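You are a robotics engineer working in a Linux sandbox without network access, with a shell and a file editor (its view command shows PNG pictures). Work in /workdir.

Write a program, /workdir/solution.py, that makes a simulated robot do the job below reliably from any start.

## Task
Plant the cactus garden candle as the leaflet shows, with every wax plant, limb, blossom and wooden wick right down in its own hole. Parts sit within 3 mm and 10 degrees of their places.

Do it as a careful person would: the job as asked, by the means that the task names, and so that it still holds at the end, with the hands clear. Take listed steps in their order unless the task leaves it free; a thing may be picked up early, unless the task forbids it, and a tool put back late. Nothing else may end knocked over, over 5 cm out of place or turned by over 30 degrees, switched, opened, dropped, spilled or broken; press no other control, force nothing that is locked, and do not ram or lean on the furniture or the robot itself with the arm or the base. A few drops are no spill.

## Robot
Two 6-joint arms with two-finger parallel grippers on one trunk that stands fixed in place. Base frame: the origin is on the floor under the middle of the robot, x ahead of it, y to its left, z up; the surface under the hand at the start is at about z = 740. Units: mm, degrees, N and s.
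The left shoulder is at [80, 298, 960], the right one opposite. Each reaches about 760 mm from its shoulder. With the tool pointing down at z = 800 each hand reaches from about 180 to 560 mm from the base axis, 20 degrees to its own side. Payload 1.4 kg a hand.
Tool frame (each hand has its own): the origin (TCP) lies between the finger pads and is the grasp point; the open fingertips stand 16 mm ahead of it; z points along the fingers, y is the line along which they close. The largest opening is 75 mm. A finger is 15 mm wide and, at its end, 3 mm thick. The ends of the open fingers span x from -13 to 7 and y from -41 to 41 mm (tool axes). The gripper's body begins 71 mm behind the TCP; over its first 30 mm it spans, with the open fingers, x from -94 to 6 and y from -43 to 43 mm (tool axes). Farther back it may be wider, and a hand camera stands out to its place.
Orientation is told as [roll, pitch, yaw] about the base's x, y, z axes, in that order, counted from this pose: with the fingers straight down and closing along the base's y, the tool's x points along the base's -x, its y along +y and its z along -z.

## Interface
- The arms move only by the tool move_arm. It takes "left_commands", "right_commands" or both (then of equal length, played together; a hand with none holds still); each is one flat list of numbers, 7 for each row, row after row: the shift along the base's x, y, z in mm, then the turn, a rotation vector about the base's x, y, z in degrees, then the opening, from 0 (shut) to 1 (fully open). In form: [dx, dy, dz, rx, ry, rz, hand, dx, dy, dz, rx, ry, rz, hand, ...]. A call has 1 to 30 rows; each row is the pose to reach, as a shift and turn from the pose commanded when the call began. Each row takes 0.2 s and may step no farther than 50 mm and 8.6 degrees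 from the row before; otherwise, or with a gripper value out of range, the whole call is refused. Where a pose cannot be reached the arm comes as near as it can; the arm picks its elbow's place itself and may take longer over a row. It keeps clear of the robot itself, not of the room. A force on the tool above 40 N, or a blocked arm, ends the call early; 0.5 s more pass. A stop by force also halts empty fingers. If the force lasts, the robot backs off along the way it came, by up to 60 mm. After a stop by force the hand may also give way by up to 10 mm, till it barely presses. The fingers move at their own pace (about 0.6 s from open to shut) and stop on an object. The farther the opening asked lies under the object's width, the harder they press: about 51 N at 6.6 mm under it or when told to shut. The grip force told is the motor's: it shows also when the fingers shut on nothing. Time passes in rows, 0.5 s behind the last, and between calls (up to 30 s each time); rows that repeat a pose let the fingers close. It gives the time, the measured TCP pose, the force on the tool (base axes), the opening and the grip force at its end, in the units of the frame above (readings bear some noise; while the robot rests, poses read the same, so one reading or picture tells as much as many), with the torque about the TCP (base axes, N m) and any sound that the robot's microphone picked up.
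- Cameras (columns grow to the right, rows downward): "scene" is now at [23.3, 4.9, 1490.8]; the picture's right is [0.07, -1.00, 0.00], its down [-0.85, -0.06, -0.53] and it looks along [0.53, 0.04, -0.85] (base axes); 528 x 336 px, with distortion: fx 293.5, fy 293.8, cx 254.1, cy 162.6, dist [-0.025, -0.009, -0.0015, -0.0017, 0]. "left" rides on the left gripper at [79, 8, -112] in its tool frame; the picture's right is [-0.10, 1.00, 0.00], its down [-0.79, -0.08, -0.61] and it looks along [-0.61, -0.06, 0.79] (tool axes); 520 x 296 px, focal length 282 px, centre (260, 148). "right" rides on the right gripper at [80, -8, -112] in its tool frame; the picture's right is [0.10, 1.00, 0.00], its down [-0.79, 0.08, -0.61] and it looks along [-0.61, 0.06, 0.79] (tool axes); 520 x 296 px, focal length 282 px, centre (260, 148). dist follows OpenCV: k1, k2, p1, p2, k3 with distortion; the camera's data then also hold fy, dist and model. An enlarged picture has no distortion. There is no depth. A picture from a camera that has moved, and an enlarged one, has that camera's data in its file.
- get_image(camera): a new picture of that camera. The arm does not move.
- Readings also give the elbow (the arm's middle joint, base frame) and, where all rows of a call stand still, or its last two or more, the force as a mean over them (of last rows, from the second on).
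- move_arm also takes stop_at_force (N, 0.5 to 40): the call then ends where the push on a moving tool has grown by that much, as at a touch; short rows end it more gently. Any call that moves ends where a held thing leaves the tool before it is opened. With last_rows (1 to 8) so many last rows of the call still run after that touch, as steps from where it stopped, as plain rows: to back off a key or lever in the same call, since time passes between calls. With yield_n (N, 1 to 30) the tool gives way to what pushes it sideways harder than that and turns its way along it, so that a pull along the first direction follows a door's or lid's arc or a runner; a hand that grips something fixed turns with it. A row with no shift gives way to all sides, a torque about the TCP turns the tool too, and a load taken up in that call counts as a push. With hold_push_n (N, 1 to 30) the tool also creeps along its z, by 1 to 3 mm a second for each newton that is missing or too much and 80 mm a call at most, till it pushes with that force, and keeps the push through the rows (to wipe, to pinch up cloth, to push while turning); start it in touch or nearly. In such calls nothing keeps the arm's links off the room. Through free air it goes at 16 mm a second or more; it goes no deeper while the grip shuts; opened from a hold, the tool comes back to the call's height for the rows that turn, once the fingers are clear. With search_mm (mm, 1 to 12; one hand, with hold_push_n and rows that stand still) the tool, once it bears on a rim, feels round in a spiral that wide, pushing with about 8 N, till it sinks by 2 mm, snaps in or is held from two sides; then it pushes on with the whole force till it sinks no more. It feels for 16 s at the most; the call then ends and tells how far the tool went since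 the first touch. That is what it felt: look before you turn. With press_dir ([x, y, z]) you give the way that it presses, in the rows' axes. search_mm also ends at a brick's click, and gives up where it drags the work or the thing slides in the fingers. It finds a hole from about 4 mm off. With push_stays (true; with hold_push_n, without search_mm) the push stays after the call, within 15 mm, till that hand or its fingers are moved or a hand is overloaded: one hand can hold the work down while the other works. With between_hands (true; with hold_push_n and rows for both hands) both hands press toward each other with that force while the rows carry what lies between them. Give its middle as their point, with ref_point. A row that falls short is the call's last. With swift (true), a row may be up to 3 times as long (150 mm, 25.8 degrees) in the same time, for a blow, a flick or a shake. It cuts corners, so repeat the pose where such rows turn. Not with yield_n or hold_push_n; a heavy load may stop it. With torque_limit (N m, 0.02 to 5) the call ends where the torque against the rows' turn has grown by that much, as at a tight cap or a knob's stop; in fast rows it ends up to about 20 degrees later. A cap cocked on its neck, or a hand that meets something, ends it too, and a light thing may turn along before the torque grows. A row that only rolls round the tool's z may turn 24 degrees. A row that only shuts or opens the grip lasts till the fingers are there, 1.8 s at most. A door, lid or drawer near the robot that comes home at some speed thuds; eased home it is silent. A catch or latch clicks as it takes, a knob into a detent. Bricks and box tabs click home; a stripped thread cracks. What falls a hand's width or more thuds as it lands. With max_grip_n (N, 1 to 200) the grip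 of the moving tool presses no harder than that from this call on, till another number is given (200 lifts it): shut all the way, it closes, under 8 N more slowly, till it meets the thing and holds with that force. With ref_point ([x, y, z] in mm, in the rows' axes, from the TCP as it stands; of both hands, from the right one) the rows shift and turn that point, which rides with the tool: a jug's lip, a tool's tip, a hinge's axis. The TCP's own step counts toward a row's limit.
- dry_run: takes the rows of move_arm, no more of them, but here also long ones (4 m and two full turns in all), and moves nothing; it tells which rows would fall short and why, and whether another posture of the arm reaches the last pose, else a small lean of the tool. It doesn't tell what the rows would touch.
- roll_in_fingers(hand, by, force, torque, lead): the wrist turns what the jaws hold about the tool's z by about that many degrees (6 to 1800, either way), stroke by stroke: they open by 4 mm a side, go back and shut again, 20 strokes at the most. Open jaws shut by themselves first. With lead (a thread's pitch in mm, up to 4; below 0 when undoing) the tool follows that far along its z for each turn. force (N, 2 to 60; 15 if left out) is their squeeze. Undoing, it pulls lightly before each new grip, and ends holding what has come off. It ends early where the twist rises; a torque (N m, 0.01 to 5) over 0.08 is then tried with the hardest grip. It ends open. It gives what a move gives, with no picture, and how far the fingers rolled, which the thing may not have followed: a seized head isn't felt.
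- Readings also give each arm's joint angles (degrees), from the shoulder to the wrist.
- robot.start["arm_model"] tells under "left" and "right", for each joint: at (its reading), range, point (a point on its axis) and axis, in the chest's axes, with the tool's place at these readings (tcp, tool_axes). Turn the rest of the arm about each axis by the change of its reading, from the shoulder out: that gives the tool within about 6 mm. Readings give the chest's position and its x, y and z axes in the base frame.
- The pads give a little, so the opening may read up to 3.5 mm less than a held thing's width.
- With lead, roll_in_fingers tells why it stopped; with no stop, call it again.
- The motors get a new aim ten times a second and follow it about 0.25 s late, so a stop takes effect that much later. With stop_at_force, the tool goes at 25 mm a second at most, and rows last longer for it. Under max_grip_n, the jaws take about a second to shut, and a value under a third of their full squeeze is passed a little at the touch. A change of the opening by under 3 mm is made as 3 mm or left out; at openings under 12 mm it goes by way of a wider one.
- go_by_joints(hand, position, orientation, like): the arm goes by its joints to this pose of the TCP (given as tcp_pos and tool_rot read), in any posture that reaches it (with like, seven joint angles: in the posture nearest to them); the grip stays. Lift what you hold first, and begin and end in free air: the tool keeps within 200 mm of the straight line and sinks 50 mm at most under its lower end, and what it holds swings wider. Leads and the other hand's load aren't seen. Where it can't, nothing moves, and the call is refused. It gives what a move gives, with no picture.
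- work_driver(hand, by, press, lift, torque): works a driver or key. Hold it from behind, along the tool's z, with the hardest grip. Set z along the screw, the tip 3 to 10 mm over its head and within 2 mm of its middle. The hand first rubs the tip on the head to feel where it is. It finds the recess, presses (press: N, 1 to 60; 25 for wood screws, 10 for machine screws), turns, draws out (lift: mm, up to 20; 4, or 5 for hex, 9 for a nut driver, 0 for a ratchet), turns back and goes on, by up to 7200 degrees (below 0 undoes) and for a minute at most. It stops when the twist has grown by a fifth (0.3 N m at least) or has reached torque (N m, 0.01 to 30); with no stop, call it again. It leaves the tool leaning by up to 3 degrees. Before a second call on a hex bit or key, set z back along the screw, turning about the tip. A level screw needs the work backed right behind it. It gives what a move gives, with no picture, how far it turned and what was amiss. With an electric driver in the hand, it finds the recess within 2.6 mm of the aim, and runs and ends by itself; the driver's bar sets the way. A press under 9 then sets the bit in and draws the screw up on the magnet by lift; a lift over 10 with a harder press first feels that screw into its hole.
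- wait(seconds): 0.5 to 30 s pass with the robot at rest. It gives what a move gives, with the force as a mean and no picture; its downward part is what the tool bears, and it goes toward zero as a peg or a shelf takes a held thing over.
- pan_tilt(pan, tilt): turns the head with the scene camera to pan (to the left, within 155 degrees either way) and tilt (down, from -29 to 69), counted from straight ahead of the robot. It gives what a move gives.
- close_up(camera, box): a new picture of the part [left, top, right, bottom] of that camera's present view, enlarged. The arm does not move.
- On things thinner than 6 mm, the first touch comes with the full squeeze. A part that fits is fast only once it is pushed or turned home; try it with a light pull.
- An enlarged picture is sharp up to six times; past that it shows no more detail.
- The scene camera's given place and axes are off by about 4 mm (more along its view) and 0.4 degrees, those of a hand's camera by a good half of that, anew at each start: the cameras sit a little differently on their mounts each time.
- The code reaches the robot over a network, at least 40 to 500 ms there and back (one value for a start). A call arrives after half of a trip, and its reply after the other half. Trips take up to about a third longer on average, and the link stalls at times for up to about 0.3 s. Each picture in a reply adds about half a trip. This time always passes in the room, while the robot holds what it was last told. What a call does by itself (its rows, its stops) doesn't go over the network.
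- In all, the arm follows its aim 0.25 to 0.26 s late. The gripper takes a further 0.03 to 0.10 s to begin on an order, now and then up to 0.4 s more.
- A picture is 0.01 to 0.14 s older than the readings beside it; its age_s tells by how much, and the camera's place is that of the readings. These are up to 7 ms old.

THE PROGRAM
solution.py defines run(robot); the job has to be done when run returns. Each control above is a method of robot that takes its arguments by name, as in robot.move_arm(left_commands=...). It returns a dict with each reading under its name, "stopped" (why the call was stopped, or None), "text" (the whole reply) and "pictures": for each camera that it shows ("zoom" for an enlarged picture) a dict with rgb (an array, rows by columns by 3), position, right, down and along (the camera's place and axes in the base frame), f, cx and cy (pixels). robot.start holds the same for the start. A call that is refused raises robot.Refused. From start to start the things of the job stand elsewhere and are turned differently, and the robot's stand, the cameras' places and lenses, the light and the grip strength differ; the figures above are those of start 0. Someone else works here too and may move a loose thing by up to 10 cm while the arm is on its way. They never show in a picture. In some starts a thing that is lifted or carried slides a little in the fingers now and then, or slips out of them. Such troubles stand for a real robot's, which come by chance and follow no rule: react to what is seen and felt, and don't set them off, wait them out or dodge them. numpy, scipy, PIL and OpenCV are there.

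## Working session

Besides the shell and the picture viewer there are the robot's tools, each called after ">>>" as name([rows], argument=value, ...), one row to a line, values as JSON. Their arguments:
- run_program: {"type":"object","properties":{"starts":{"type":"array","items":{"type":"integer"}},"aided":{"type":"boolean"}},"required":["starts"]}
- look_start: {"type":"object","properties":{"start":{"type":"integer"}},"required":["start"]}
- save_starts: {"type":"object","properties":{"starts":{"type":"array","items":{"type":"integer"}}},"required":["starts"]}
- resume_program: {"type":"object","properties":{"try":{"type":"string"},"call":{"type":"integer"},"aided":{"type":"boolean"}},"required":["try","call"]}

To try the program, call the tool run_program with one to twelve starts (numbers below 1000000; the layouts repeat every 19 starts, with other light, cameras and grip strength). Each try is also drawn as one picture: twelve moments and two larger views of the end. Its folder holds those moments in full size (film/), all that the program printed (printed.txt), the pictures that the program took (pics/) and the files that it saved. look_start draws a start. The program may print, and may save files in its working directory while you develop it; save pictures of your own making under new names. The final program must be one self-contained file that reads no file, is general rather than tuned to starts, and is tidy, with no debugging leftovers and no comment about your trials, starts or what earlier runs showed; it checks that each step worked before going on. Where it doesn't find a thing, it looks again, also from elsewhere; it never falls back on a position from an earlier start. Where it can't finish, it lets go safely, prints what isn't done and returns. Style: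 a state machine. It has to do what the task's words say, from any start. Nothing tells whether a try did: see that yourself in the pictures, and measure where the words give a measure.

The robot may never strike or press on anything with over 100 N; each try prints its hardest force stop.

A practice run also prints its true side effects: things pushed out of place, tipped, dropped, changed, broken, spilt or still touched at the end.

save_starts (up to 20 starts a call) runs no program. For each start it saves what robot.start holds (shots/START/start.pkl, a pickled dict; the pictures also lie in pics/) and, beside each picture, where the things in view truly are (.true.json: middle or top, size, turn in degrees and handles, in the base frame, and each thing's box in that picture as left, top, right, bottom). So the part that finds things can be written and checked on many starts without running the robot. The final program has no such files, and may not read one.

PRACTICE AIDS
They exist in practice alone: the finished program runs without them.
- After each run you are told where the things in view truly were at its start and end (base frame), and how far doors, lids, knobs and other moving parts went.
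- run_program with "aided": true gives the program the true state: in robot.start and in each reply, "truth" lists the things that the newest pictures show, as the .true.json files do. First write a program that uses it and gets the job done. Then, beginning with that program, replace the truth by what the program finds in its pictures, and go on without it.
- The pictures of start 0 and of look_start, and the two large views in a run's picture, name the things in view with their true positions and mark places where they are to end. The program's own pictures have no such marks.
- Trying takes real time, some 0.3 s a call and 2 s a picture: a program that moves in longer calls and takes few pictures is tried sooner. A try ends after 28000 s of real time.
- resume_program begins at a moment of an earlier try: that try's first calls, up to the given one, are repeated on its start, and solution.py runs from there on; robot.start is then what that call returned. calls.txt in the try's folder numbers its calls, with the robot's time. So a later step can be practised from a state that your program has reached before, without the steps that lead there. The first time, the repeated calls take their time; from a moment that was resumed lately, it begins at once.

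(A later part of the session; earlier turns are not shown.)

```bash
cd /workdir; cat src/25_shapes.py src/28_terrain.py; cat src/dev3.py src/dev4.py tmp/e.py
```

```text
# --------------------------------------------------------------- the parts
# A part's frame has its origin on the top of its peg and z along its axis.
class Solid:
    """A convex body. Each corner may tell how far the true outline strays from it."""

    def __init__(self, points):
        points = np.asarray(points, float)
        hull = ConvexHull(points[:, :3])
        self.corners = points[hull.vertices, :3]
        self.stray = points[hull.vertices, 3] if points.shape[1] > 3 else np.zeros(len(hull.vertices))
        self.faces = points[hull.simplices, :3]
        self.planes = np.unique(hull.equations.round(4), axis=0)


def ring(z, rx, stray=0.2, ry=None, x=0.0):
    a = np.arange(20) * np.pi / 10
    return np.c_[x + rx * np.cos(a), (ry or rx) * np.sin(a), np.full(20, z), np.full(20, stray)]


def turned(*profile, x=0.0):
    """A round body from rows of height, radius and, if it is ragged, stray."""
    return Solid(np.vstack([ring(*row, x=x) for row in profile]))


def block(xs, ys, zs, stray=0.15):
    return Solid([(x, y, z, stray) for x in xs for y in ys for z in zs])


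def round_peg(stray=0.12):
    return turned((1, 3, stray), (-8, 3, stray), (-9, 2, stray))


def flat_peg(width, thickness):
    return Solid([(sx * (width / 2 - cut), sy * (thickness / 2 - cut), z, 0.15)
                  for sx in (-1, 1) for sy in (-1, 1) for z, cut in ((1, 0), (-8, 0), (-9, 1))])


def branch(x, z):
    across = np.vstack([ring(end, 7.3, 0.4) for end in (0, x)])[:, [2, 1, 0, 3]] + [0, 0, z - 17, 0]
    return [Solid(across), turned((z - 23, 6, 0.6), (z - 18, 8.5, 0.4), (z, 8.5, 0.3), x=x)]


def rosette(*head, stray=0.2):
    return [round_peg(stray), turned((0, 10.5, stray), (1.5, 13, stray), (3.5, 13, stray)),
            turned(*[(z, radius, 1) for z, radius in head])]


LEAVES = (4.5, 13.7), (7.5, 15.6), (12, 13.3), (17.5, 4.5)
SOLIDS = {
    "large barrel": [round_peg(), turned(*[(z, radius, 0.5) for z, radius in (
        (0, 17), (4, 21.7), (10, 24.4), (17, 24.7), (23, 23.6), (28, 21.3), (33, 16.3), (38, 5.5))])],
    "small barrel": [round_peg(), turned(*[(z, radius, 0.5) for z, radius in (
        (0, 12.8), (3, 16.4), (8, 18.3), (14, 18.6), (21, 16.2), (25, 11.5), (28, 5.5))])],
    "trunk": [flat_peg(12, 5), turned((0, 12.7, 0.4), (76, 12.7, 0.4), (82, 10.8, 0.4), (87, 6.5, 0.4)),
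              *branch(-32, 41), *branch(32, 53)],
    "large pad": [flat_peg(12, 5), Solid(np.vstack(
        [ring(z, rx, 0.6, ry) for z, rx, ry in ((0, 10, 5), (8, 16.5, 6.3), (18, 21.5, 7), (33, 24, 7))]
        + [ring(z, 6.8, 0.3, x=x) for z in (43, 52.6) for x in (-16, 16)]))],
    "small pad": [flat_peg(8, 4), Solid(np.vstack(
        [ring(z, rx, 0.3, ry, x) for z, rx, ry, x in ((0, 6, 3.6, 0), (7, 9.4, 4.6, 2), (16, 12.2, 5.2, 5.1),
                                                     (26, 10.6, 4.8, 7.8), (32.4, 4.4, 2.8, 9.8))]))],
    "wick": [block((-6, 6), (-1, 1), (-11, 23), 0.4)],
    "arm": [round_peg(), turned((0, 8.4, 0.3), (21, 8.5, 0.3), (27, 7.1, 0.3), (31, 3.8, 0.3))],
    "blossom": [round_peg(), turned((0, 7), (1.3, 9.3), (2.5, 9.3)),
                turned((3, 11, 0.8), (6, 10.5, 0.8), (11, 5.7, 0.8), (13, 2, 0.8))],
    "leafy rosette": rosette(*LEAVES),
    "pale rosette": rosette(*LEAVES, stray=3),
    "plump rosette": rosette((3, 14), (6, 15.4), (12, 11.4), (18, 4)),
    "rose": rosette((5, 13), (10, 15.4), (15, 11.9), (18, 5)),
}
# The radii of the smooth undersides of parts that are rough above.
SOLES = {"large barrel": 14, "small barrel": 10, "blossom": 8} | {kind: 11.5 for kind in SOLIDS if "rose" in kind}
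# The heights and radii of balls that come close to the ribbed parts.
BALLS = {"large barrel": (15.5, 23.5), "small barrel": (11.5, 17.7)}
MIDDLES = {kind: np.array([0, 0, max(solid.corners[:, 2].max() for solid in solids) / 2 - 3]) for kind, solids in SOLIDS.items()}
PEG_MIDDLE = np.array([0, 0, -5.0])
# In how many turns about its axis a part looks the same; a round one counts 36.
SYMMETRY = {kind: 36 for kind in SOLIDS} | {"trunk": 1, "small pad": 1, "large pad": 2, "wick": 2}
SPINS = {count: frame(axis_turn(2, np.arange(count) * 360 / count)) for count in (1, 2, 36)}
SIZES = {kind: np.linalg.norm(np.ptp(np.vstack([solid.corners for solid in solids]), axis=0)) for kind, solids in SOLIDS.items()}
PEGS = {kind: ROUND for kind in SOLIDS} | {"trunk": WIDE_SLOT, "large pad": WIDE_SLOT, "small pad": SHORT_SLOT, "wick": THIN_SLOT}
# The poses in which a part can sit in the trough or in a stand.
SEATS = {kind: np.array([frame(axis_turn(2, yaw + turn), at) for at, size, yaw in HOLES if size == PEGS[kind]
                         for turn in ((0, 180) if SYMMETRY[kind] == 1 else (0,))]) for kind in SOLIDS}


def attitudes(spins):
    """Turns of a part in steps of about 30 degrees, with so many degrees of spin about its axis."""
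    return [axis_turn(2, heading) @ axis_turn(1, tilt) @ axis_turn(2, spin)
            for tilt, headings in ((0, 1), (30, 8), (50, 12), (90, 16), (135, 10), (180, 1))
            for heading in np.arange(headings) * 360 / headings for spin in range(0, spins, 30)]


ATTITUDES = {1: attitudes(360), 2: attitudes(180), 36: attitudes(1)}


def unlike(kind, A, B):
    """Degrees between two turns of a part, as far as they can be told apart."""
    traces = np.einsum("ij,nji->n", A.T @ B, SPINS[SYMMETRY[kind]][:, :3, :3])
    cos = A[:, 2] @ B[:, 2] if SYMMETRY[kind] > 2 else (traces.max() - 1) / 2
    return np.degrees(np.arccos(np.clip(cos, -1, 1)))


def same_place(kind, A, B, distance, degrees):
    return np.linalg.norm(A[:3, 3] - B[:3, 3]) < distance and unlike(kind, A[:3, :3], B[:3, :3]) < degrees


# ------------------------------------------------------ heights and spacing
GRID_CORNER, GRID_SHAPE = np.array([-330, -660]), (660, 1320)
WALLS = 628.0
MARGINS = 1.5 ** np.arange(10)
TIERS = 4
FIXTURES = ([block((-222.5, 102.5), (-405, 405), (TABLE, BOARD))]
            + [block((x - 13, x + 13), (y - 13, y + 13), (BOARD, STAND_TOP)) for x, y, _ in STANDS]
            + [block((-57.5, 57.5), (-135, 135), (BOARD, WAX))]
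            + [block((s * 53, s * 57.5), (-135, 135), (BOARD, RIM)) for s in (1, -1)]
            + [block((-57.5, 57.5), (s * 130.5, s * 135), (BOARD, RIM)) for s in (1, -1)])


def cells(X):
    i, j = (np.clip((X[..., k] - GRID_CORNER[k]).astype(np.int32), 0, GRID_SHAPE[k] - 1) for k in (0, 1))
    return i * GRID_SHAPE[1] + j


def raise_ground(heights, body):
    """A copy of a map of millimetres over the table, with the top of a body added."""
    heights = heights.copy()
    for solid, pose in body:
        corners = apply(pose, solid.corners)[:, :2] - GRID_CORNER
        low, high = (np.clip(v, 0, GRID_SHAPE).astype(int) for v in (corners.min(0) - 1, corners.max(0) + 2))
        window = np.s_[low[0]:high[0], low[1]:high[1]]
        planes = solid.planes @ inverse(pose)
        upward = planes[:, 2] >= 0
        xy = np.moveaxis(np.mgrid[window], 0, -1) + GRID_CORNER + 0.5
        z = (0.2 - xy @ planes[:, :2].T - planes[:, 3]) / (planes[:, 2] + np.where(upward, 1e-4, -1e-4))
        top, bottom = z[..., upward].min(-1), z[..., ~upward].max(-1)
        heights[window] = np.maximum(heights[window], np.clip(np.where(top >= bottom, top - TABLE, 0), 0, 255).round())
    return heights


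GROUND = raise_ground(np.zeros(GRID_SHAPE, np.uint8), [(solid, np.eye(4)) for solid in FIXTURES])


def ground_at(X, heights=GROUND):
    return TABLE + heights.ravel()[cells(X)]


def gaps(X, solid, pose):
    """About how far the points lie outside a solid."""
    planes = (solid.planes @ inverse(pose)).astype(np.float32)
    return (planes[:, :3] @ X.reshape(-1, 3).T.astype(np.float32) + planes[:, 3:]).max(0).reshape(X.shape[:-1])


def hidden(X, eye, heights=GROUND, body=()):
    """Which points the ground or a body hides from an eye."""
    ray = np.asarray(eye) - X
    way = X[..., None, :] + unit(ray)[..., None, :] * np.arange(2, 110, 3.0)[:, None]
    found = (way[..., 2] < ground_at(way, heights) - 0.5).any(-1)
    for solid, pose in body:
        planes = solid.planes @ inverse(pose)
        slope = ray @ planes[:, :3].T + 1e-9
        share = -(X @ planes[:, :3].T + planes[:, 3]) / slope
        found |= np.where(slope < 0, share, 0).max(-1).clip(0) < np.where(slope > 0, share, 1).min(-1).clip(None, 1)
    return found


class Cloud:
    """Points on the skin of some solids, each with the number of the margin that it needs at the least."""

    def __init__(self, solids, spacing, margin):
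        shares = np.array([(a, b, 12 - a - b) for a in range(13) for b in range(13 - a)]) / 12
        X = np.vstack([solid.corners for solid in solids] + [(shares @ solid.faces).reshape(-1, 3) for solid in solids])
        tree, covered, kept = cKDTree(X), np.zeros(len(X), bool), []
        for k, radius in enumerate(spacing(X) + np.zeros(len(X))):
            if not covered[k]:
                kept.append(k)
                covered[tree.query_ball_point(X[k], radius)] = True
        self.points = X[kept]
        self.needs = np.rint(np.log(margin(self.points) + np.zeros(len(kept))) / np.log(MARGINS[1])).astype(int).clip(0, 6)


def from_tips(X):
    return np.hypot(np.maximum(np.abs(X[:, 0]) - 6, 0), 16 - X[:, 2])


def gripper_cloud(solids):
    return Cloud(solids, lambda X: 2.9 + 0.15 * from_tips(X), lambda X: 0.8 + 0.04 * from_tips(X))


FINGER_CLOUDS = {side: gripper_cloud(solids) for side, solids in FINGERS.items()}
HOUSING_CLOUDS = {hand: gripper_cloud(solids) for hand, solids in HOUSING.items()}
LINK_CLOUDS = [Cloud([solid], lambda X: 45, lambda X: 8) for solid in LINKS]
PART_CLOUDS = {kind: Cloud(solids, lambda X: 5, lambda X: 1.5) for kind, solids in SOLIDS.items()}


def gripper_points(hand, opening):
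    """Points of the gripper in the tool's frame for one or more openings, and the margins that they need."""
    clouds = FINGER_CLOUDS | {0: HOUSING_CLOUDS[hand]}
    points = [cloud.points + np.multiply.outer(opening, [[0, side / 2, 0]]) for side, cloud in clouds.items()]
    return np.concatenate(points, axis=-2), np.concatenate([cloud.needs for cloud in clouds.values()])


def room_from(X, needs, body):
    """For each set of points, how many tiers of margin it keeps from a body: 0 is too near."""
    least, margins = np.full(len(X), np.inf), np.broadcast_to(MARGINS[needs], X.shape[:2])
    middle = X[:, ::8].mean(1)
    reach = np.linalg.norm(X[:1] - middle[:1, None], axis=-1).max(initial=0) + 60
    for solid, pose in body:
        near = (least >= 1) & (gaps(middle, solid, pose) < reach)
        if near.any():
            least[near] = np.minimum(least[near], (gaps(X[near], solid, pose) / margins[near]).min(1))
    return np.searchsorted(MARGINS[:TIERS], least, side="right")


def room_from_gripper(X, needs, hand, openings):
    """Tiers of margin for sets of points in a tool's frame, each with its own opening of that gripper."""
    folded = X.copy()
    folded[..., 1] = np.abs(X[..., 1]) - openings[:, None] / 2
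    return np.minimum(room_from(folded, needs, [(solid, np.eye(4)) for solid in FINGERS[1]]),
                      room_from(X, needs, [(solid, np.eye(4)) for solid in HOUSING[hand]]))


class Terrain:
    """What a hand has to keep clear of: a map of heights, the walls, and one more body."""

    def __init__(self, heights, body):
        self.heights, self.body, self.levels = heights, body, []
        grown, done = heights, 0
        for margin in MARGINS:
            more = int(round(margin)) - done
            offsets = np.arange(-more, more + 1)
            grown, done = cv2.dilate(grown, (np.hypot(offsets, offsets[:, None]) < more + 0.5).astype(np.uint8)), done + more
            self.levels.append(grown.ravel())
        self.levels = np.concatenate(self.levels)

    def room(self, X, needs):
        """For each set of points, how many tiers of margin it keeps: 0 is too near."""
        needs = np.broadcast_to(needs, X.shape[:2])
        tiers, index = np.zeros(len(X), int), cells(X) + needs.astype(np.int32) * self.heights.size
        alive = np.flatnonzero((np.abs(X[..., 1]) < WALLS).all(1))
        for tier in range(TIERS):
            floor = self.levels[index[alive] + tier * self.heights.size] + (TABLE + MARGINS[needs[alive] + tier])
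            alive = alive[(X[alive, :, 2] >= floor).all(1)]
            tiers[alive] += 1
        clear = tiers > 0
        tiers[clear] = np.minimum(tiers[clear], room_from(X[clear], needs[clear], self.body))
        return tiers


import pickle, os, time
np.set_printoptions(precision=2,suppress=True,linewidth=190)
START=int(os.getcwd().split('start')[-1]) if 'start' in os.getcwd() else -1
CENTRES=[(563,80),(613,-70),(513,80),(613,-20),(513,-70),(563,80),(613,80),(513,30),(563,-20),(513,-20),(613,-20),(613,-20),(513,-120),(563,-20),(613,-20),(563,-120),(563,30),(513,-70),(563,-20)]
C0=np.array([*CENTRES[START%19],0.])
LOG=[]
def pack(v):
    d={k:x for k,x in v.__dict__.items() if k not in('chroma','robot','nearest','plain')}
    if hasattr(v,'robot'): d['robot_poses']=np.array([p for s,p in v.robot])
    return d
def keep(tag,v,**k): LOG.append(dict(tag=tag,v=pack(v) if v is not None else None,**k)); return v
def save(): pickle.dump(LOG,open('log.pkl','wb'))
def tool(p,az=0,lean=0,roll=0): return frame(tool_turn(az,lean,roll),p)
def setup(robot):
    room=Room(robot); t=time.process_time()
    for h in room.hands: h.travel([PARKING[h.name]])
    room.find_board()
    for h in room.hands:
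        m=h.mount.copy(); room.calibrate(h); room.go(h,PARKING[h.name])
        pass
    return room
KIND={'large barrel cactus':('large barrel','green'),'small barrel cactus':('small barrel','teal'),'tall cactus trunk':('trunk','green'),'large cactus pad':('large pad','lime'),'small cactus pad':('small pad','lime'),'wooden wick':('wick','brown'),'cactus arm':('arm','green'),
 'purple rosette':('leafy rosette','purple'),'white rosette':('pale rosette','white'),'green rosette':('plump rosette','green'),'blue rosette':('plump rosette','blue'),'red rosette':('rose','red'),'pink blossom':('blossom','pink'),'yellow blossom':('blossom','yellow'),'orange blossom':('blossom','orange')}
import glob
def start_truth():
    truth=pickle.load(open(glob.glob(f'/workdir/runs/00[89]_start{START%19}/log.pkl')[0],'rb'))[-1]['truth']
    return [t for t in truth if t['name']!='wooden wick']+[dict(name='wooden wick',centre=C0+(-150,y,769),size=[12,2,34],tilt=0,yaw=-90,foot_top_z=[752,786]) for y in (-275,-350)]
def box_centre(p):
    c=np.vstack([s.corners for s in SOLIDS[p.kind]]); return apply(p.pose,(c.min(0)+c.max(0))/2)
def compare(room,truth,loud=False):
    for t in truth:
        if t['name'] not in KIND: continue
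        P=[p for p in room.parts if (p.kind,p.colour)==KIND[t['name']] and p.pose is not None]
        X=np.array(t['centre'])-C0
        if not P: print('MISSING',t['name'],X); continue
        p=min(P,key=lambda p:np.linalg.norm(box_centre(p)-X)); d=box_centre(p)-X; tilt=np.degrees(np.arccos(np.clip(p.pose[2,2],-1,1)))
        if loud or np.abs(d).max()>2 or abs(tilt-t['tilt'])>5 or p.merit<0.55: print(t['name'],X,'d',d,'tilt',t['tilt'],'%.0f merit %.2f'%(tilt,p.merit))
def state(room):
    return dict(leaflet=room.leaflet[0][1],base=room.link.base,head=(room.head.calibration.errors,room.head.wide.given),parts=[(p.pose,p.merit) for p in room.parts],
        hands={h.name:dict(e=h.calibration.errors,doubt=h.calibration.doubt,mount=h.mount,given=h.given_mount,aim=h.aim) for h in room.hands})
REFUSED=[]
def accepts(self,rows):
    R=rows[::-(len(rows) // 30 + 1)][:30][::-1]
    try: text=self.link.call("dry_run", **self.commands(R))['text']
    except self.link.robot.Refused as e: text='fall short REFUSED '+str(e)
    if 'fall short' in text:
        REFUSED.append((self.name,self.aim,np.array(R),text)); pickle.dump(REFUSED,open('refused.pkl','wb'))
    return 'fall short' not in text
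Hand.accepts=accepts


# ---- dev harness: logging of states, fits and creeps; checkpoints for resume
import copy
_identify=Room.identify
def identify(self,colour,X,radius):
    before=set(self.missing()); ok=_identify(self,colour,X,radius); new=before-set(self.missing())
    note('   identify',colour,X.round(),[(str(p),p.pose[:3,3].round(1),p.pose[:3,2].round(2),round(p.merit,2)) for p in new]); return ok
Room.identify=identify
TRACE=open('trace.txt','w'); CALLS=[0]; FITS=[]; T0=time.time()
def note(*a):
    print(*a,file=TRACE,flush=True)
_call=Link.call
def call(self,name,**k):
    CALLS[0]+=1; r=_call(self,name,**k)
    if 'truth' in r: self.truth=r['truth']
    if name=='move_arm' and 'out of reach' in r['text']: note('   !!',[l for l in r['text'].split('\n') if 'out of reach' in l])
    if name=='move_arm' and (r['stopped'] or 'sound' in r['text'] or 'thud' in r['text'] or 'click' in r['text']): note('   !!',r['stopped'],[l for l in r['text'].split('\n') if 'sound' in l or 'thud' in l or 'click' in l])
    return r
Link.call=call
def rel(A,B):
    D=inverse(A)@B; return '%s %s'%(D[:3,3].round(1),np.degrees(rotvec(D[:3,:3])).round(1))
_fit_part=fit_part; LAST=[None]
def fit_part(*a,**k):
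    LAST[0]=_fit_part(*a,**k); return LAST[0]
_refit=Room.refit
def refit(self,part,views,*a,**k):
    before=part.pose; packed=[pack(v) for v in views]; others=[(p.kind,p.colour,p.pose) for p in self.parts]; sl=[v.slack for v in views]
    for d in packed: d['hand']=d['hand'].name if d['hand'] else None
    ok=_refit(self,part,views,*a,**k); f=LAST[0]
    if not views: note('   refit NO VIEWS'); return ok
    D=f.pose@inverse(before)
    note('   refit#%d %s %s agree %.2f clash %.2f spill %.2f moved'%(len(FITS),part,ok,f.agree,f.clash,f.spill),(f.pose[:3,3]-before[:3,3]).round(1),np.degrees(rotvec(D[:3,:3])).round(1),
         ' '.join('%s(%.1f)%s'%(v.hand.name[0] if v.hand else 's',s,m.round(1)) for v,s,m in zip(views,sl,f.shifts)))
    FITS.append(1); os.makedirs('fits',exist_ok=True)
    for d in packed: d['rgb']=cv2.imencode('.png',d['rgb'])[1]
    pickle.dump(dict(views=packed,part=self.parts.index(part),before=before,after=f.pose,shifts=f.shifts,parts=others,args=a,kw=k,leaflet=self.leaflet[0][1],ok=ok),open('fits/%03d.pkl'%(len(FITS)-1),'wb'))
    return ok
Room.refit=refit
def wrap(cls,name):
    f=getattr(cls,name)
    def g(self,*a,**k):
        r=f(self,*a,**k); note('   ',self.name[0],name,r.round(1) if r is not None else a[0],'gap',self.read('finger_gap') if name=='grip' else '','F',self.read('wrist_force')); return r
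    setattr(cls,name,g)
wrap(Hand,'creep')
_press=Hand.press
def press(self,T,at,force,sway=0):
    _press(self,T,at,force,sway); note('    press',force,sway,'part at',(self.part.pose[:3,3]-at).round(1) if self.part else '','F',self.read('wrist_force'))
Hand.press=press
_anchor=Hand.anchor
def anchor(self):
    d=apart(forward(self.name,self.aim),self.link.tools[self.name])[0]; _anchor(self); note('    anchor',self.name,'%.1f'%d)
Hand.anchor=anchor
KLOG=[]
_send=Hand.send
def send(self,rows,**k):
    _send(self,rows,**k); KLOG.append((self.name,self.aim,self.joints(),self.read('wrist_force'),self.read('torque'))); pickle.dump(KLOG,open('k.pkl','wb'))
Hand.send=send
_grip=Hand.grip
def grip(self,o,**k):
    _grip(self,o,**k)
    if o==0: note('    closed',self.name,self.read('finger_gap'),self.read('gripper_force'))
Hand.grip=grip
def light(v):
    w=View.__new__(View); w.f,w.centre,w.pose,w.given,w.size,w.cast,w.slack=v.f,v.centre,v.pose,v.given,v.size,v.cast,v.slack; return w.__dict__
def heavy(d):
    w=View.__new__(View); w.__dict__.update(d); return w
def calstate(c): return dict(errors=c.errors,doubt=c.doubt,sightings=[(r,light(v),X,s) for r,v,X,s in c.sightings])
def setcal(c,d): c.errors,c.doubt,c.sightings=d['errors'],d['doubt'],[(r,heavy(v),X,s) for r,v,X,s in d['sightings']]
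def checkpoint(job,name):
    r=job.room; idx=lambda p: None if p is None else r.parts.index(p)
    S=state(r); S.update(calls=CALLS[0],name=name,free=r.link.free,readings={k:v for k,v in r.link.readings.items() if k not in('pictures','truth')},tools=r.link.tools,
        headcal=calstate(r.head.calibration),wide=light(r.head.wide),goals=[(idx(g.part),g.failures) for g in job.goals],goal=job.goals.index(job.goal) if job.goal else None,part=idx(job.part),
        flags={k:getattr(job,k) for k in('ready','inspected','plans','misses')},doubt=[p.doubtful for p in r.parts],grasp=job.grasp,way=job.way and dict(job.way.__dict__,hand=job.way.hand and job.way.hand.name),
        more={h.name:dict(cal=calstate(h.calibration),part=idx(h.part),**{k:getattr(h,k) for k in('opening','hold','width','cast','lag','side','play')}) for h in r.hands})
    os.makedirs('cp',exist_ok=True); pickle.dump(S,open('cp/%d.pkl'%CALLS[0],'wb'))
def restore(robot,path):
    S=pickle.load(open(path,'rb')); robot_start=robot.start
    class Shim:
        Refused=robot.Refused; start=pickle.load(open(glob.glob('/workdir/shots/*/start.pkl')[0],'rb'))
    job=Job(Shim()); r=job.room; r.link.robot=robot; r.link.readings=S['readings']; r.link.tools=S['tools']; r.link.base=S['base']; r.link.free=S['free']; r.wary=False
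    r.leaflet=[(LEAFLET[0],S['leaflet'])]; setcal(r.head.calibration,S['headcal']); r.head.wide=heavy(S['wide']); CALLS[0]=S['calls']
    P=lambda k: None if k is None else r.parts[k]
    for p,(T,m) in zip(r.parts,S['parts']): p.pose,p.merit=T,m
    for h in r.hands:
        d=S['hands'][h.name]; h.mount,h.given_mount,h.aim=d['mount'],d['given'],d['aim']; m=dict(S['more'][h.name]); setcal(h.calibration,m.pop('cal')); h.part=P(m.pop('part')); h.__dict__.update(m)
    for g,(k,f) in zip(job.goals,S['goals']): g.part,g.failures=P(k),f
    job.goal=None if S['goal'] is None else job.goals[S['goal']]; job.part=P(S['part']); job.grasp=S.get('grasp',S['way'] and S['way']['grasp'])
    if S['way']: job.way=Way(**dict(S['way'],hand=next((h for h in r.hands if h.name==S['way']['hand']),None)))
    job.ready=True; job.__dict__.update(S.get('flags',{}))
    for p,d in zip(r.parts,S.get('doubt',[])): p.doubtful=d
    return job,S['name']
def lean(T): return np.degrees(np.arccos(-T[2,2]))
def drive(job,name,stop=lambda job,name:False):
    state=getattr(job,name); t0=time.process_time()
    while state and not stop(job,state.__name__):
        name=state.__name__
        if name in('choose','line_up','hand_over','take_stock','inspect','set_down'): checkpoint(job,name)
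        w=job.way; extra=''
        if name=='pick': extra='%s %s cost %.1f lean %.0f w %.0f at %s tilt %.0f'%(job.part,w.hand.name,w.cost,lean(job.part.pose@w.grasp),w.width,job.part.pose[:3,3].round(0),np.degrees(np.arccos(job.part.pose[2,2].clip(-1,1))))
        if name=='line_up': extra='cost %.1f lean %.0f to %s'%(w.cost,lean(w.target@w.grasp),w.target[:3,3].round(0))
        if name=='hand_over': extra='cost %.1f w %.0f'%(w.cost,w.next_width)
        note('%s @%d t%.0f cpu%.0f'%(name,CALLS[0],job.room.link.readings['t'],time.process_time()-t0),extra)
        try: state=state()
        except Exception as trouble:
            if not isinstance(trouble,(Trouble,job.room.link.robot.Refused)):
                import traceback; note(traceback.format_exc()); print('BUG',traceback.format_exc()[-400:]); job.troubles+=3
            note('   TROUBLE',trouble); print(job.part,name,str(trouble)[:90],'@',CALLS[0]); state=job.recover; job.troubles+=1 if job.ready else 15
    print('planted',sum(g.part is not None for g in job.goals),'missing',[g.name for g in job.goals if not g.part],'real %.0f cpu %.0f mem %d'%(time.time()-T0,time.process_time()-t0,__import__('resource').getrusage(0).ru_maxrss/1000))
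_print=print
def print(*a,**k):
    if 'file' in k or not str(a[0]).endswith(': planted'): _print(*a,**k)
def run(robot):
    path=open('/workdir/tmp/resume.txt').read().strip() if robot.start['t']>1 else None
    job,name=restore(robot,path) if path else (Job(robot),'get_ready')
    drive(job,name,STOP)
def STOP(job,name): return job.troubles>14
```

```bash
cd /workdir; cat src/35_fit.py; cat tmp/e2.py
```

```text
# ------------------------------------------------- finding a part's outline
def disc(radius):
    offsets = np.arange(-int(radius), int(radius) + 1)
    return (np.hypot(offsets, offsets[:, None]) <= radius + 0.3).astype(np.uint8)


def morph(mask, operation, radius):
    return cv2.morphologyEx(mask.astype(np.uint8), operation, disc(radius)) > 0


def filled(mask, area):
    """A mask without its holes of up to so many pixels."""
    _, labels, stats, _ = cv2.connectedComponentsWithStats((~mask).astype(np.uint8), connectivity=4)
    return mask | (stats[:, cv2.CC_STAT_AREA] <= area)[labels]


def detail(view, scale):
    """The strength of fine edges."""
    grey = np.log(view.rgb.mean(2).astype(np.float32) + 12)
    sigma = max(0.15 * scale, 0.7)
    fine = np.abs(cv2.GaussianBlur(grey, (0, 0), sigma) - cv2.GaussianBlur(grey, (0, 0), 2.2 * sigma))
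    return cv2.GaussianBlur(fine, (0, 0), 1.5 * sigma)


def segment(view, colour, scale, leeway):
    """The pixels of a colour, and those that are of no part's colour. White stands out by its creases alone."""
    if colour == "white":
        fine = detail(view, scale)
        pale = (np.abs(view.chroma - BOARD_CHROMA) < 0.2) & (view.rgb.max(2) > 0.3 * np.percentile(view.rgb, 80))
        creases = pale & (fine > 2.4 * np.percentile(fine, 30) + 0.003)
        leaves = filled(morph(creases, cv2.MORPH_CLOSE, 0.5 * scale), 25 * scale ** 2)
        inside = morph(morph(leaves, cv2.MORPH_OPEN, 2 * scale + 2.5), cv2.MORPH_ERODE, max(0.55 * scale, 2))
    else:
        off = off_colour(view.chroma, colour)
        inside = filled((off < view.plain) & (off < 0.5) & (off <= view.nearest + leeway), 20 * scale ** 2)
    if colour == "brown":
        inside = morph(morph(inside, cv2.MORPH_OPEN, 1), cv2.MORPH_DILATE, 1 + scale / 6)
    return inside, ~inside & (view.plain < view.nearest + leeway) & (view.rgb.max(2) > 28)


def silhouette(view, body, grow=0.0):
    """The pixels that a body covers if it is grown by some millimetres."""
    mask = np.zeros(view.size[::-1], np.uint8)
    for solid, pose in body:
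        X = apply(pose, solid.corners)
        depth = (X - view.eye) @ view.pose[:3, 2]
        if depth.max() > 20:
            ahead, behind = depth > 15, depth <= 15
            share = (depth[ahead, None] - 15) / (depth[ahead, None] - depth[behind])
            cuts = X[ahead, None] + share[..., None] * (X[behind] - X[ahead, None])
            uv = view.project(np.vstack([X[ahead], cuts.reshape(-1, 3)])) - 0.5
            hull = cv2.convexHull((16 * uv.clip(-20000, 20000)).astype(np.int32))
            cv2.fillConvexPoly(mask, hull, 1, shift=4)
            if grow:
                cv2.polylines(mask, [hull], True, 1, int(min(2 * grow * view.f / max(depth.mean(), 100), 200)) + 1, shift=4)
    return mask > 0


def sample(image, uv):
    return cv2.remap(image, uv[None].astype(np.float32) - 0.5, None, cv2.INTER_LINEAR, borderMode=cv2.BORDER_REPLICATE)[0]


def distance_to(mask):
    return np.minimum(cv2.distanceTransform((~mask).astype(np.uint8), cv2.DIST_L2, 5), 1000)


def slopes_of(image, blur):
    image = cv2.GaussianBlur(image.astype(np.float32), (0, 0), blur)
    return (cv2.Sobel(image, -1, 1, 0) + 1j * cv2.Sobel(image, -1, 0, 1)) / 8


def slide(view, solid, poses, point, covered, dark):
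    """Slides the bare outline of a small solid, in each of some poses, over the edges in a picture.

    It gives the pixel of a point of the solid where the outline lies best, or None if that is in doubt.
    """
    scale = view.scale(poses[0][:3, 3])
    blur, pad = max(0.2 * scale, 0.8), int(6 * scale)
    field = scale * slopes_of(np.log(view.rgb + 12.0), blur)
    field, power, grain = (-field.mean(2), 1, 0.06) if dark else ((field ** 2).mean(2), 2, 0.01)
    field = np.pad(field / (np.abs(field) + grain) * ~silhouette(view, view.robot, 1), pad)
    shifts, scores = np.mgrid[-pad:pad + 1, -pad:pad + 1].reshape(2, -1).T[:, ::-1], []
    pixels = np.concatenate([view.project(apply(pose, point)) + shifts for pose in poses])
    for pose in poses:
        normals = slopes_of(silhouette(view, [(solid, pose)]), blur)
        rim = np.abs(normals) > 0.8 * np.abs(normals).max()
        windows = [field[row:row + 2 * pad + 1, col:col + 2 * pad + 1] * np.exp(-1j * power * np.angle(normals[row, col]))
                   for row, col in np.argwhere(rim & ~covered(pose))]
        score = sum(windows, np.zeros((2 * pad + 1,) * 2)).real.ravel() / max(len(windows), 0.6 * rim.sum(), 1)
        scores.append(score - 0.003 * (shifts ** 2).sum(1) / scale ** 2 - 0.003 * apart(pose, poses[0])[1])
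    scores = np.concatenate(scores)
    best = pixels[scores.argmax()]
    rival = scores[np.linalg.norm(pixels - best, axis=1) > 2.5 * scale].max()
    return best if scores.max() > max(rival + 0.08, 0.65 if dark else 0.27) else None


def find_hole(view, size, seat, body):
    """The shift in the picture, in mm, from where a hole beside a body was expected to where it is, or None."""
    X = seat[:3, 3]
    sine = unit(view.eye - X)[2]
    a, b = np.array(size) / 2 + np.interp(sine, (0.35, 0.6), (CHAMFER, 0.2))
    mouth = turned((-0.3, a), (-0.1, a)) if a == b else block((-b, b), (-a, a), (-0.3, -0.1))
    pixel = slide(view, mouth, [seat], np.zeros(3), lambda _: silhouette(view, body), dark=True) if sine > 0.15 else None
    return None if pixel is None else (pixel - view.project(X)) / view.scale(X)


def find_peg(view, kind, pose):
    """The pixel of the middle of a part's peg, which may have swung about the part's middle, or None."""
    (peg, *rest), middle = SOLIDS[kind], apply(pose, MIDDLES[kind])
    way = unit(view.eye - middle)
    if not rest or abs(way @ pose[:3, 2]) > 0.45 or hidden(apply(pose, [PEG_MIDDLE]), view.eye)[0]:
        return None
    turns = [rotation(np.radians(angle) * way) for angle in ((0, -12, 12, -24, 24) if SIZES[kind] < 70 else (0,))]
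    robot = silhouette(view, view.robot, 0.5)
    return slide(view, peg, [frame(R, middle - R @ middle) @ pose for R in turns], PEG_MIDDLE,
                 lambda swung: robot | silhouette(view, [(solid, swung) for solid in rest], 0.5), dark=False)


class Sight:
    """What a picture tells of a part: pixels that are `inside` it, pixels that are `outside`, and neither.

    Among `cluttered` pixels other things may have the part's colour. `peg` is the pixel of its peg's middle.
    """

    def __init__(self, view, inside, outside, cluttered=False):
        self.view, self.inside, self.outside, self.peg = view, inside, outside, None
        depth = np.where(outside, distance_to(~outside) - 0.5, 0.5 - distance_to(outside))
        smooth = cv2.GaussianBlur(depth, (0, 0), 2)
        self.fields = np.dstack([cv2.GaussianBlur(depth, (0, 0), 0.7), cv2.Sobel(smooth, -1, 1, 0),
                                 cv2.Sobel(smooth, -1, 0, 1), distance_to(inside)])
        self.rim = np.argwhere(inside & ~morph(inside, cv2.MORPH_ERODE, 1) & ~np.asarray(cluttered))[:, ::-1] + 0.5


class Outline:
    """The outline of some solids in a sight, moved by some millimetres in the picture.

    Its comparisons give places on it, the ways in the picture that mend them, their
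    misses in millimetres, the misses that are to be expected, and the lengths that they stand for.
    """

    def __init__(self, sight, solids, pose, shift):
        self.sight, self.pose, self.shift, view = sight, pose, shift, sight.view
        ends, strays, self.firsts = [], [], []
        for solid in solids:
            X = apply(pose, solid.corners)
            order = cv2.convexHull(view.project(X).astype(np.float32), returnPoints=False)[:, 0]
            pairs = np.stack([order, np.roll(order, -1)], 1)
            self.firsts.append(sum(map(len, ends)))
            ends.append(X[pairs])
            strays.append(solid.stray[pairs].mean(1))
        self.ends, self.scale = np.vstack(ends), view.scale(pose[:3, 3])
        self.strays = np.concatenate(strays) + 0.7 / self.scale
        uv = view.project(self.ends) + shift * self.scale
        self.starts, self.steps = uv[:, 0], uv[:, 1] - uv[:, 0] + 1e-9
        self.normals = unit(self.steps[:, ::-1] * [1, -1])

    def beyond(self, pixels):
        """How far pixels lie beyond each edge, and beyond each solid."""
        edges = (pixels @ self.normals.T - (self.normals * self.starts).sum(1)) / self.scale
        return edges, np.maximum.reduceat(edges, self.firsts, axis=1)

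    def places(self, edge, share):
        return self.ends[edge, 0] + share[:, None] * (self.ends[edge, 1] - self.ends[edge, 0])

    def against_edges(self):
        """Compares the visible outline with the edge of the outside pixels."""
        view, lengths = self.sight.view, np.linalg.norm(self.steps, axis=1) / self.scale
        at = np.arange(0.6, lengths.sum(), 1.2)
        edge = np.searchsorted(lengths.cumsum(), at)
        share = 1 - (lengths.cumsum()[edge] - at) / lengths[edge]
        X, pixels = self.places(edge, share), self.starts[edge] + share[:, None] * self.steps[edge]
        depth, *slope, _ = sample(self.sight.fields, pixels).T
        outward = unit(np.stack(slope, 1) + 1e-9)
        bordered = sample(self.sight.fields, pixels - depth[:, None] * outward)[:, 3] < 1.5 + 0.25 * self.scale
        seen = (self.beyond(pixels)[1].min(1) > -0.1) & ((pixels > 1) & (pixels < view.size - 1)).all(1)
        seen[seen] = ~hidden(X[seen], view.eye)
        miss, allowed = depth / self.scale, 0.4 + 1.6 * self.strays[edge]
        self.tally = np.array([seen, seen & bordered & (np.abs(miss) < allowed), seen & (miss > allowed + 0.5)]).sum(1)
        used = seen & ((miss > 0) | (bordered & ((outward * self.normals[edge]).sum(1) > 0.5)))
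        return X[used], -outward[used], miss[used], self.strays[edge[used]], 1.2

    def against_rim(self, reach):
        """Compares the outline with those inside pixels near it that it leaves bare."""
        rim, around = self.sight.rim, reach * self.scale
        rim = rim[((rim > self.starts.min(0) - around) & (rim < self.starts.max(0) + around)).all(1)]
        stride = max(int(self.scale), 1, len(rim) // 400)
        rim = rim[::stride]
        edges, solids = self.beyond(rim)
        left = (solids.min(1) > 0) & (solids.min(1) < reach)
        owner = np.searchsorted(self.firsts, np.arange(len(self.ends)), side="right") - 1
        edge = np.where(owner == solids[left].argmin(1)[:, None], edges[left], -np.inf).argmax(1)
        share = ((rim[left] - self.starts[edge]) * self.steps[edge]).sum(1) / (self.steps[edge] ** 2).sum(1)
        return (self.places(edge, share.clip(0, 1)), self.normals[edge], solids[left].min(1), self.strays[edge],
                stride / self.scale)

    def against_peg(self):
        """Compares the middle of the peg with where it was found."""
        X = apply(self.pose, PEG_MIDDLE)
        miss = (self.sight.peg - self.sight.view.project(X)) / self.scale - self.shift
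        self.tally += [15, 15 * (np.linalg.norm(miss) < 1.5), 0]
        return np.array([X, X]), np.eye(2), miss, np.full(2, 0.6), 16.0


class Fit:
    """The pose of some solids that suits the sights best, within `reach` millimetres of a guess.

    The guess holds within `spread`: millimetres along, and degrees about, the axes of the frame `about`.
    `agree` and `clash` are the shares of the outline that lie on a seen edge and on plain background.
    """

    def __init__(self, solids, sights, guess, about, spread, reach):
        slack = np.concatenate([spread] + [[sight.view.slack] * 2 for sight in sights])
        x, local = np.zeros(len(slack)), inverse(about) @ guess
        for blur in reach * np.array([1, 1, 0.7, 0.7, 0.5, 0.5, 0.3, 0.3, 0.2, 0.1, 0.1, 0.05, 0, 0, 0, 0]):
            pivot, tally, spill = about @ twist(x[:6]), np.zeros(3), 0
            H, g = np.diag(slack ** -2.0), -x / slack ** 2
            for k, sight in enumerate(sights):
                view, own = sight.view, slice(6 + 2 * k, 8 + 2 * k)
                outline = Outline(sight, solids, pivot @ local, x[own])
                edges, rim = outline.against_edges(), outline.against_rim(5 + 1.5 * blur)
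                terms = [(edges, edges[2] > 0), (rim, False)] + ([] if sight.peg is None else [(outline.against_peg(), True)])
                tally, spill = tally + outline.tally, spill + rim[4] * (rim[2] > 1 + 2 * rim[3]).sum()
                for (X, way, miss, stray, length), firm in terms:
                    slant = (way * (view.project(X) - view.centre)).sum(1) / view.f
                    push = np.column_stack([way, -slant]) @ view.pose[:3, :3].T
                    J = np.zeros((len(X), len(x)))
                    J[:, :3], J[:, own] = push @ about[:3, :3], way
                    J[:, 3:6] = np.radians(np.cross(X - pivot[:3, 3], push)) @ about[:3, :3]
                    trust = 1 / (1 + (miss / (3 * stray + 0.5 * blur)) ** 2)
                    weight = length / 4 / (stray + 0.1 * blur) ** 2 * np.where(firm, trust, 0.65 * trust ** 2)
                    H, g = H + J.T @ (J * weight[:, None]), g + J.T @ (miss * weight)
            x = x + np.linalg.solve(H + np.diag(0.02 * H.diagonal() + 0.03), g)
        self.pose, self.shifts = about @ twist(x[:6]) @ local, x[6:].reshape(-1, 2)
        self.slacks = np.sqrt(np.linalg.inv(H).diagonal()[6:]).reshape(-1, 2).max(1)
        self.agree, self.clash, self.spill = np.append(tally[1:], spill / 1.2) / (tally[0] + 10)
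        self.merit = self.agree - 2.5 * self.clash - 0.5 * min(self.spill, 0.4)


def rib_axis(sights, centre, radius):
    """The line through the centre of a ball on which its ribs meet, or None."""
    normals, weights = [], []
    for sight in sights:
        view, scale = sight.view, sight.view.scale(centre)
        grey = np.log(cv2.GaussianBlur(view.rgb[..., 1].astype(np.float32), (0, 0), max(0.2 * scale, 0.8)) + 12)
        doubled = (cv2.Sobel(grey, -1, 1, 0) + 1j * cv2.Sobel(grey, -1, 0, 1)) ** 2
        rows, cols = (index[::int(scale ** 2) + 1] for index in np.nonzero(morph(sight.inside, cv2.MORPH_ERODE, 1.5 * scale)))
        across = np.sqrt(ndimage.gaussian_filter(doubled, 0.6 * scale)[rows, cols]) * scale + 1e-9
        pixels = np.c_[cols, rows] + 0.5
        rays = view.rays(pixels)
        planes = np.cross(rays, view.rays(pixels + unit(np.c_[-across.imag, across.real])))
        near = view.eye + rays * (rays @ (centre - view.eye))[:, None] - centre
        depth = radius ** 2 - (near ** 2).sum(1)
        hit = depth > 0.2 * radius ** 2
        outward = (near[hit] - rays[hit] * np.sqrt(depth[hit, None])) / radius
        normals.append(unit(planes[hit] - outward * (planes[hit] * outward).sum(1, keepdims=True)))
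        weights.append(np.minimum(np.abs(across[hit]), 0.6) ** 2)
    normals, weights, axis = np.vstack(normals), np.concatenate(weights), np.zeros(3)
    for width in (1, 0.7, 0.5, 0.4, 0.3, 0.25, 0.2, 0.2):
        trust = weights / (1 + (normals @ axis / width) ** 2) ** 2
        axis = np.linalg.eigh(normals.T @ (normals * trust[:, None]))[1][:, 0]
    return axis if len(normals) > 10 * radius and trust.sum() > 0.4 * weights.sum() else None


def smooth_sole(kind, sights, pose):
    """Above 0 if the sights are smooth where the part would show its underside, below 0 if they are rough there."""
    votes = []
    for sight in sights:
        view = sight.view
        sole = silhouette(view, [(turned((0, SOLES[kind]), (0.1, SOLES[kind])), pose)])
        whole = silhouette(view, [(solid, pose) for solid in SOLIDS[kind]]) & sight.inside
        bare = sole & whole & ~silhouette(view, [(SOLIDS[kind][0], pose)], 1.5)
        facing = unit(pose[:3, 3] - view.eye) @ pose[:3, 2]
        if facing > 0.2 and bare.sum() > 50 and (whole & ~sole).sum() > 50:
            fine = detail(view, 2.5 * view.scale(pose[:3, 3]))
            ratio = np.percentile(fine[bare], 80) / (np.percentile(fine[whole & ~sole], 80) + 1e-6)
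            votes.append(facing * np.clip(1.6 - 3 * ratio, -1, 1))
    return np.mean(votes or 0)


def upended(pose, centre, axis):
    """The pose turned about a point by the least that lays the part's axis along `axis`."""
    R = Rotation.align_vectors([axis], [pose[:3, 2]])[0].as_matrix()
    return frame(R, centre - R @ centre) @ pose


def fit_part(kind, sights, guess, shift, turn, reach, about=None):
    """The fit of a part that is known within `shift` millimetres and `turn` degrees, about its middle or another frame."""
    def fit(pose, turn, reach):
        spread = np.r_[np.zeros(3) + shift, np.zeros(3) + turn]
        return Fit(SOLIDS[kind], sights, pose, frame(p=apply(pose, MIDDLES[kind])) if about is None else about, spread, reach)

    best = fit(guess, turn, reach)
    if kind in BALLS and about is None:
        centre = apply(best.pose, BALLS[kind][0] * UP)
        axis = rib_axis(sights, centre, BALLS[kind][1])
        if axis is not None and np.min(turn) > 7:
            best = fit(upended(best.pose, centre, axis * np.sign(axis @ guess[:3, 2])), 1.0, 2)
        elif axis is not None:
            best.merit -= np.clip(np.linalg.norm(np.cross(axis, best.pose[:3, 2])) - 0.15, 0, 0.25)
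    if kind in SOLES and about is None:
        best.merit += 0.4 * smooth_sole(kind, sights, best.pose)
    return best


def rest_height(kind, pose):
    """How far a part has to rise so that it rests on the ground, there or a little to one side."""
    X = apply(pose, PART_CLOUDS[kind].points) + 3 * CROSS[:, None] * [1, 1, 0]
    return min(np.percentile(ground_at(X) - X[..., 2], 99, axis=1), key=abs)


def guesses(kind, sight, blob, least, count):
    """Poses, unlike each other and above a least height, in which a part covers much of a blob and little else."""
    view, (rows, cols) = sight.view, np.nonzero(blob)
    spot = view.ground([cols.mean(), rows.mean()], BOARD + 15)
    shrink = min(0.6 / view.scale(spot), 1.0)
    slopes = (view.project(spot + np.eye(3)) - view.project(spot)) * shrink
    corners = [solid.corners - MIDDLES[kind] for solid in SOLIDS[kind]]
    half = int(np.linalg.norm(np.vstack(corners), axis=1).max() * np.linalg.norm(slopes, 2)) + 2
    corner = np.array([cols.min(), rows.min()]) * shrink - 1.4 * half
    size = (np.array([np.ptp(cols), np.ptp(rows)]) * shrink + 2.8 * half + 2).astype(int)
    worth = cv2.GaussianBlur((blob & sight.inside) - np.float32(1.3) * sight.outside, (0, 0), 0.4 / shrink)
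    worth = cv2.warpAffine(worth.astype(np.float32), np.c_[shrink * np.eye(2), 0.5 * shrink - 0.5 - corner], tuple(size))
    found = []
    for R in ATTITUDES[SYMMETRY[kind]]:
        shape = np.zeros((2 * half + 1, 2 * half + 1), np.uint8)
        for X in corners:
            cv2.fillConvexPoly(shape, cv2.convexHull((16 * (0.96 * X @ R.T @ slopes + half)).astype(np.int32)), 1, shift=4)
        _, score, _, at = cv2.minMaxLoc(cv2.matchTemplate(worth, shape.astype(np.float32), cv2.TM_CCORR))
        found.append((score * (1.04 if R[2, 2] > 0.99 else 1), (np.add(at, half + 0.5) + corner) / shrink, R))
    poses = []
    for _, uv, R in sorted(found, key=lambda entry: -entry[0]):
        if all(unlike(kind, R, pose[:3, :3]) > 40 for pose in poses):
            heights = max(least, TABLE) + np.arange(0, 100, 2.0)
            tries = frame(R, view.ground(uv, heights[:, None]) - R @ MIDDLES[kind])
            poses.append(next((pose for pose in tries if rest_height(kind, pose) < 2), tries[-1]))
        if len(poses) == count:
            break
    return poses


def search_part(kind, sights, starts):
    """The best fit of a part that lies near the starting poses, or sits in a stand there."""
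    def lying(pose, turn, bonus=0.0):
        fit = fit_part(kind, sights, pose, 10, turn, 8)
        rise = rest_height(kind, fit.pose)
        if rise > 4 or bonus and rise > -6:
            fit = fit_part(kind, sights, shifted(fit.pose, rise * UP), np.array([8, 8, 0.1]), turn, 3 + abs(rise) / 2)
        fit.merit += bonus - 0.02 * min(abs(rest_height(kind, fit.pose)), 8)
        return fit

    fits, round_part = [lying(pose, 20) for pose in starts], SYMMETRY[kind] > 2
    best = max(fits, key=lambda fit: fit.merit).pose
    for axis in range(1 if round_part else 3):
        fits.append(lying(best @ frame(p=MIDDLES[kind]) @ frame(axis_turn(axis, 180)) @ frame(p=-MIDDLES[kind]), 20))
    fits.append(lying(max(fits, key=lambda fit: fit.merit).pose, 8, 0.02))
    if round_part:
        fits.append(lying(upended(best, apply(best, MIDDLES[kind]), UP), 0.3, 0.08))
    middles = apply(np.array(starts + [best]), MIDDLES[kind])
    for seat in SEATS[kind][cdist(SEATS[kind][:, :2, 3], middles[:, :2]).min(1) < 30]:
        fits.append(fit_part(kind, sights, seat, 0.3, 1.0, 3))
        fits[-1].merit += 0.08
    return max(fits, key=lambda fit: fit.merit)


# ---------------------------------------------------------------- the leaflet
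LEAFLET = [block((-210, 210), (0, 299), (-6, 1))]
INK = [(-196, 181, -87, 167), (-186, 217, -77, 202), (-59, 54, 50, 40), (75, 37, 196, 37), (75, 91, 196, 91),
       (75, 37, 75, 91), (196, 37, 196, 91), (-195, 285, 30, 285), (72, 129, 196, 129), (-60, 250, -60, 264),
       (75, 250, 75, 264), (0, 205, 0, 228), (0, 75, 0, 100)]
PAPER = [(-55, 22, 195, 22), (-190, 232, -80, 228), (60, 285, 200, 285), (75, 106, 196, 106), (-190, 150, -80, 150),
         (67, 20, 67, 110), (-55, 120, 55, 120)]


def find_leaflet(view):
    """The frame of the leaflet, which leans behind the trough, from the larger marks of its print."""
    def poses(rows):
        R = axis_turn(2, rows[..., 2]) @ axis_turn(1, 30) @ np.array([[0, 0, -1], [-1, 0, 0], [0, 1, 0]])
        return frame(R, rows * [1, 1, 0] + [0, 0, TABLE])

    ink, paper = (np.vstack([np.linspace((a, b, 0), (c, d, 0), 7) for a, b, c, d in lines]) for lines in (INK, PAPER))
    grey = view.rgb.min(2).astype(np.float32)
    dark = 1 - grey / (cv2.morphologyEx(grey, cv2.MORPH_CLOSE, np.ones((25, 25))) + 1)
    best, chance = np.array([160.0, 0, 0]), np.random.default_rng(0)
    for spread, blur in ((180, 3.5), (40, 2.5), (12, 1.5), (4, 1)):
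        rows = best + chance.uniform(-1, 1, (3000, 3)) * spread * [0.5, 1, 0.12]
        image = cv2.GaussianBlur(dark, (0, 0), blur)
        shades = [cv2.remap(image, view.project(apply(poses(rows), X)).astype(np.float32) - 0.5, None, cv2.INTER_LINEAR)
                  for X in (ink, paper)]
        scores = np.sqrt(shades[0].clip(0)).mean(1) - np.sqrt(shades[1].clip(0)).mean(1)
        best = rows[scores.argmax()]
    return poses(best) if scores.max() > 0.25 else None
STRATS={'A':[(1.5,0),(1.5,2.5),(1.5,4),(1.5,5.5)],'B':[(0.8,2.5),(0.8,4),(0.8,5.5),(0.8,7)],'C':[(2.5,0),(2.5,2.5),(2.5,4),(2.5,5.5)]}
DATA=[]; RNG=np.random.default_rng(START)
_insert=Job.insert
def insert(self):
    if self.part.kind not in('wick','small pad') or self.way.target[2,3]<780: return _insert(self)
    hand,seat,peg=self.holder(),self.way.target,peg_length(self.part)
    at=lambda:(self.part.pose[:3,3]-seat[:3,3]).round(2)
    for k in range(3):
        d=np.r_[RNG.uniform(-2.5,2.5,2),0]*(k>0); name='ABC'[RNG.integers(3)]; T=lambda h:shifted(self.tool_over(h),d); rec=dict(d=d,name=name,k=k,kind=self.part.kind,steps=[],q=hand.aim.copy())
        for n in range(3):
            if np.linalg.norm(hand.creep(T(peg+3),6*UP)[:2])<0.9: break
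        rec['hover']=at(); hand.creep_on(T(peg-2)); rec['land']=at()
        for force,sway in STRATS[name]:
            hand.press(T(np.clip(at()[2],peg-2,peg)),seat[:3,3]+d,force,sway); rec['steps'].append(at())
            if at()[2]<peg-4 or np.linalg.norm(at()[:2]-d[:2])>6: break
        rec['home']=[]
        if at()[2]<peg-3:
            for force,sway in ((1.5,0),(1.5,2),(2.5,3)):
                hand.press(self.tool_over(0),seat[:3,3],force,sway); rec['home'].append(at())
                if at()[2]<1.5: break
        hand.press(self.tool_over(at()[2]),seat[:3,3],0.3); rec['end']=at()
        DATA.append(rec); pickle.dump(DATA,open('data.pkl','wb'))
        hand.glide((peg+8-at()[2])*UP,2.0)
    self.plans=0; self.misses=0
    return self.line_up
Job.insert=insert
_goals=leaflet_goals
def leaflet_goals():
    G=_goals()
    if START%2: return [g for g in G if 'wick' in g.name][START//2%2:][:1]
    return [g for g in G if 'large pad' in g.name]+[g for g in G if 'small pad' in g.name][1:]
STOP=lambda job,name: len(DATA)>=48 or job.troubles>6 or time.time()-T0>2700
```

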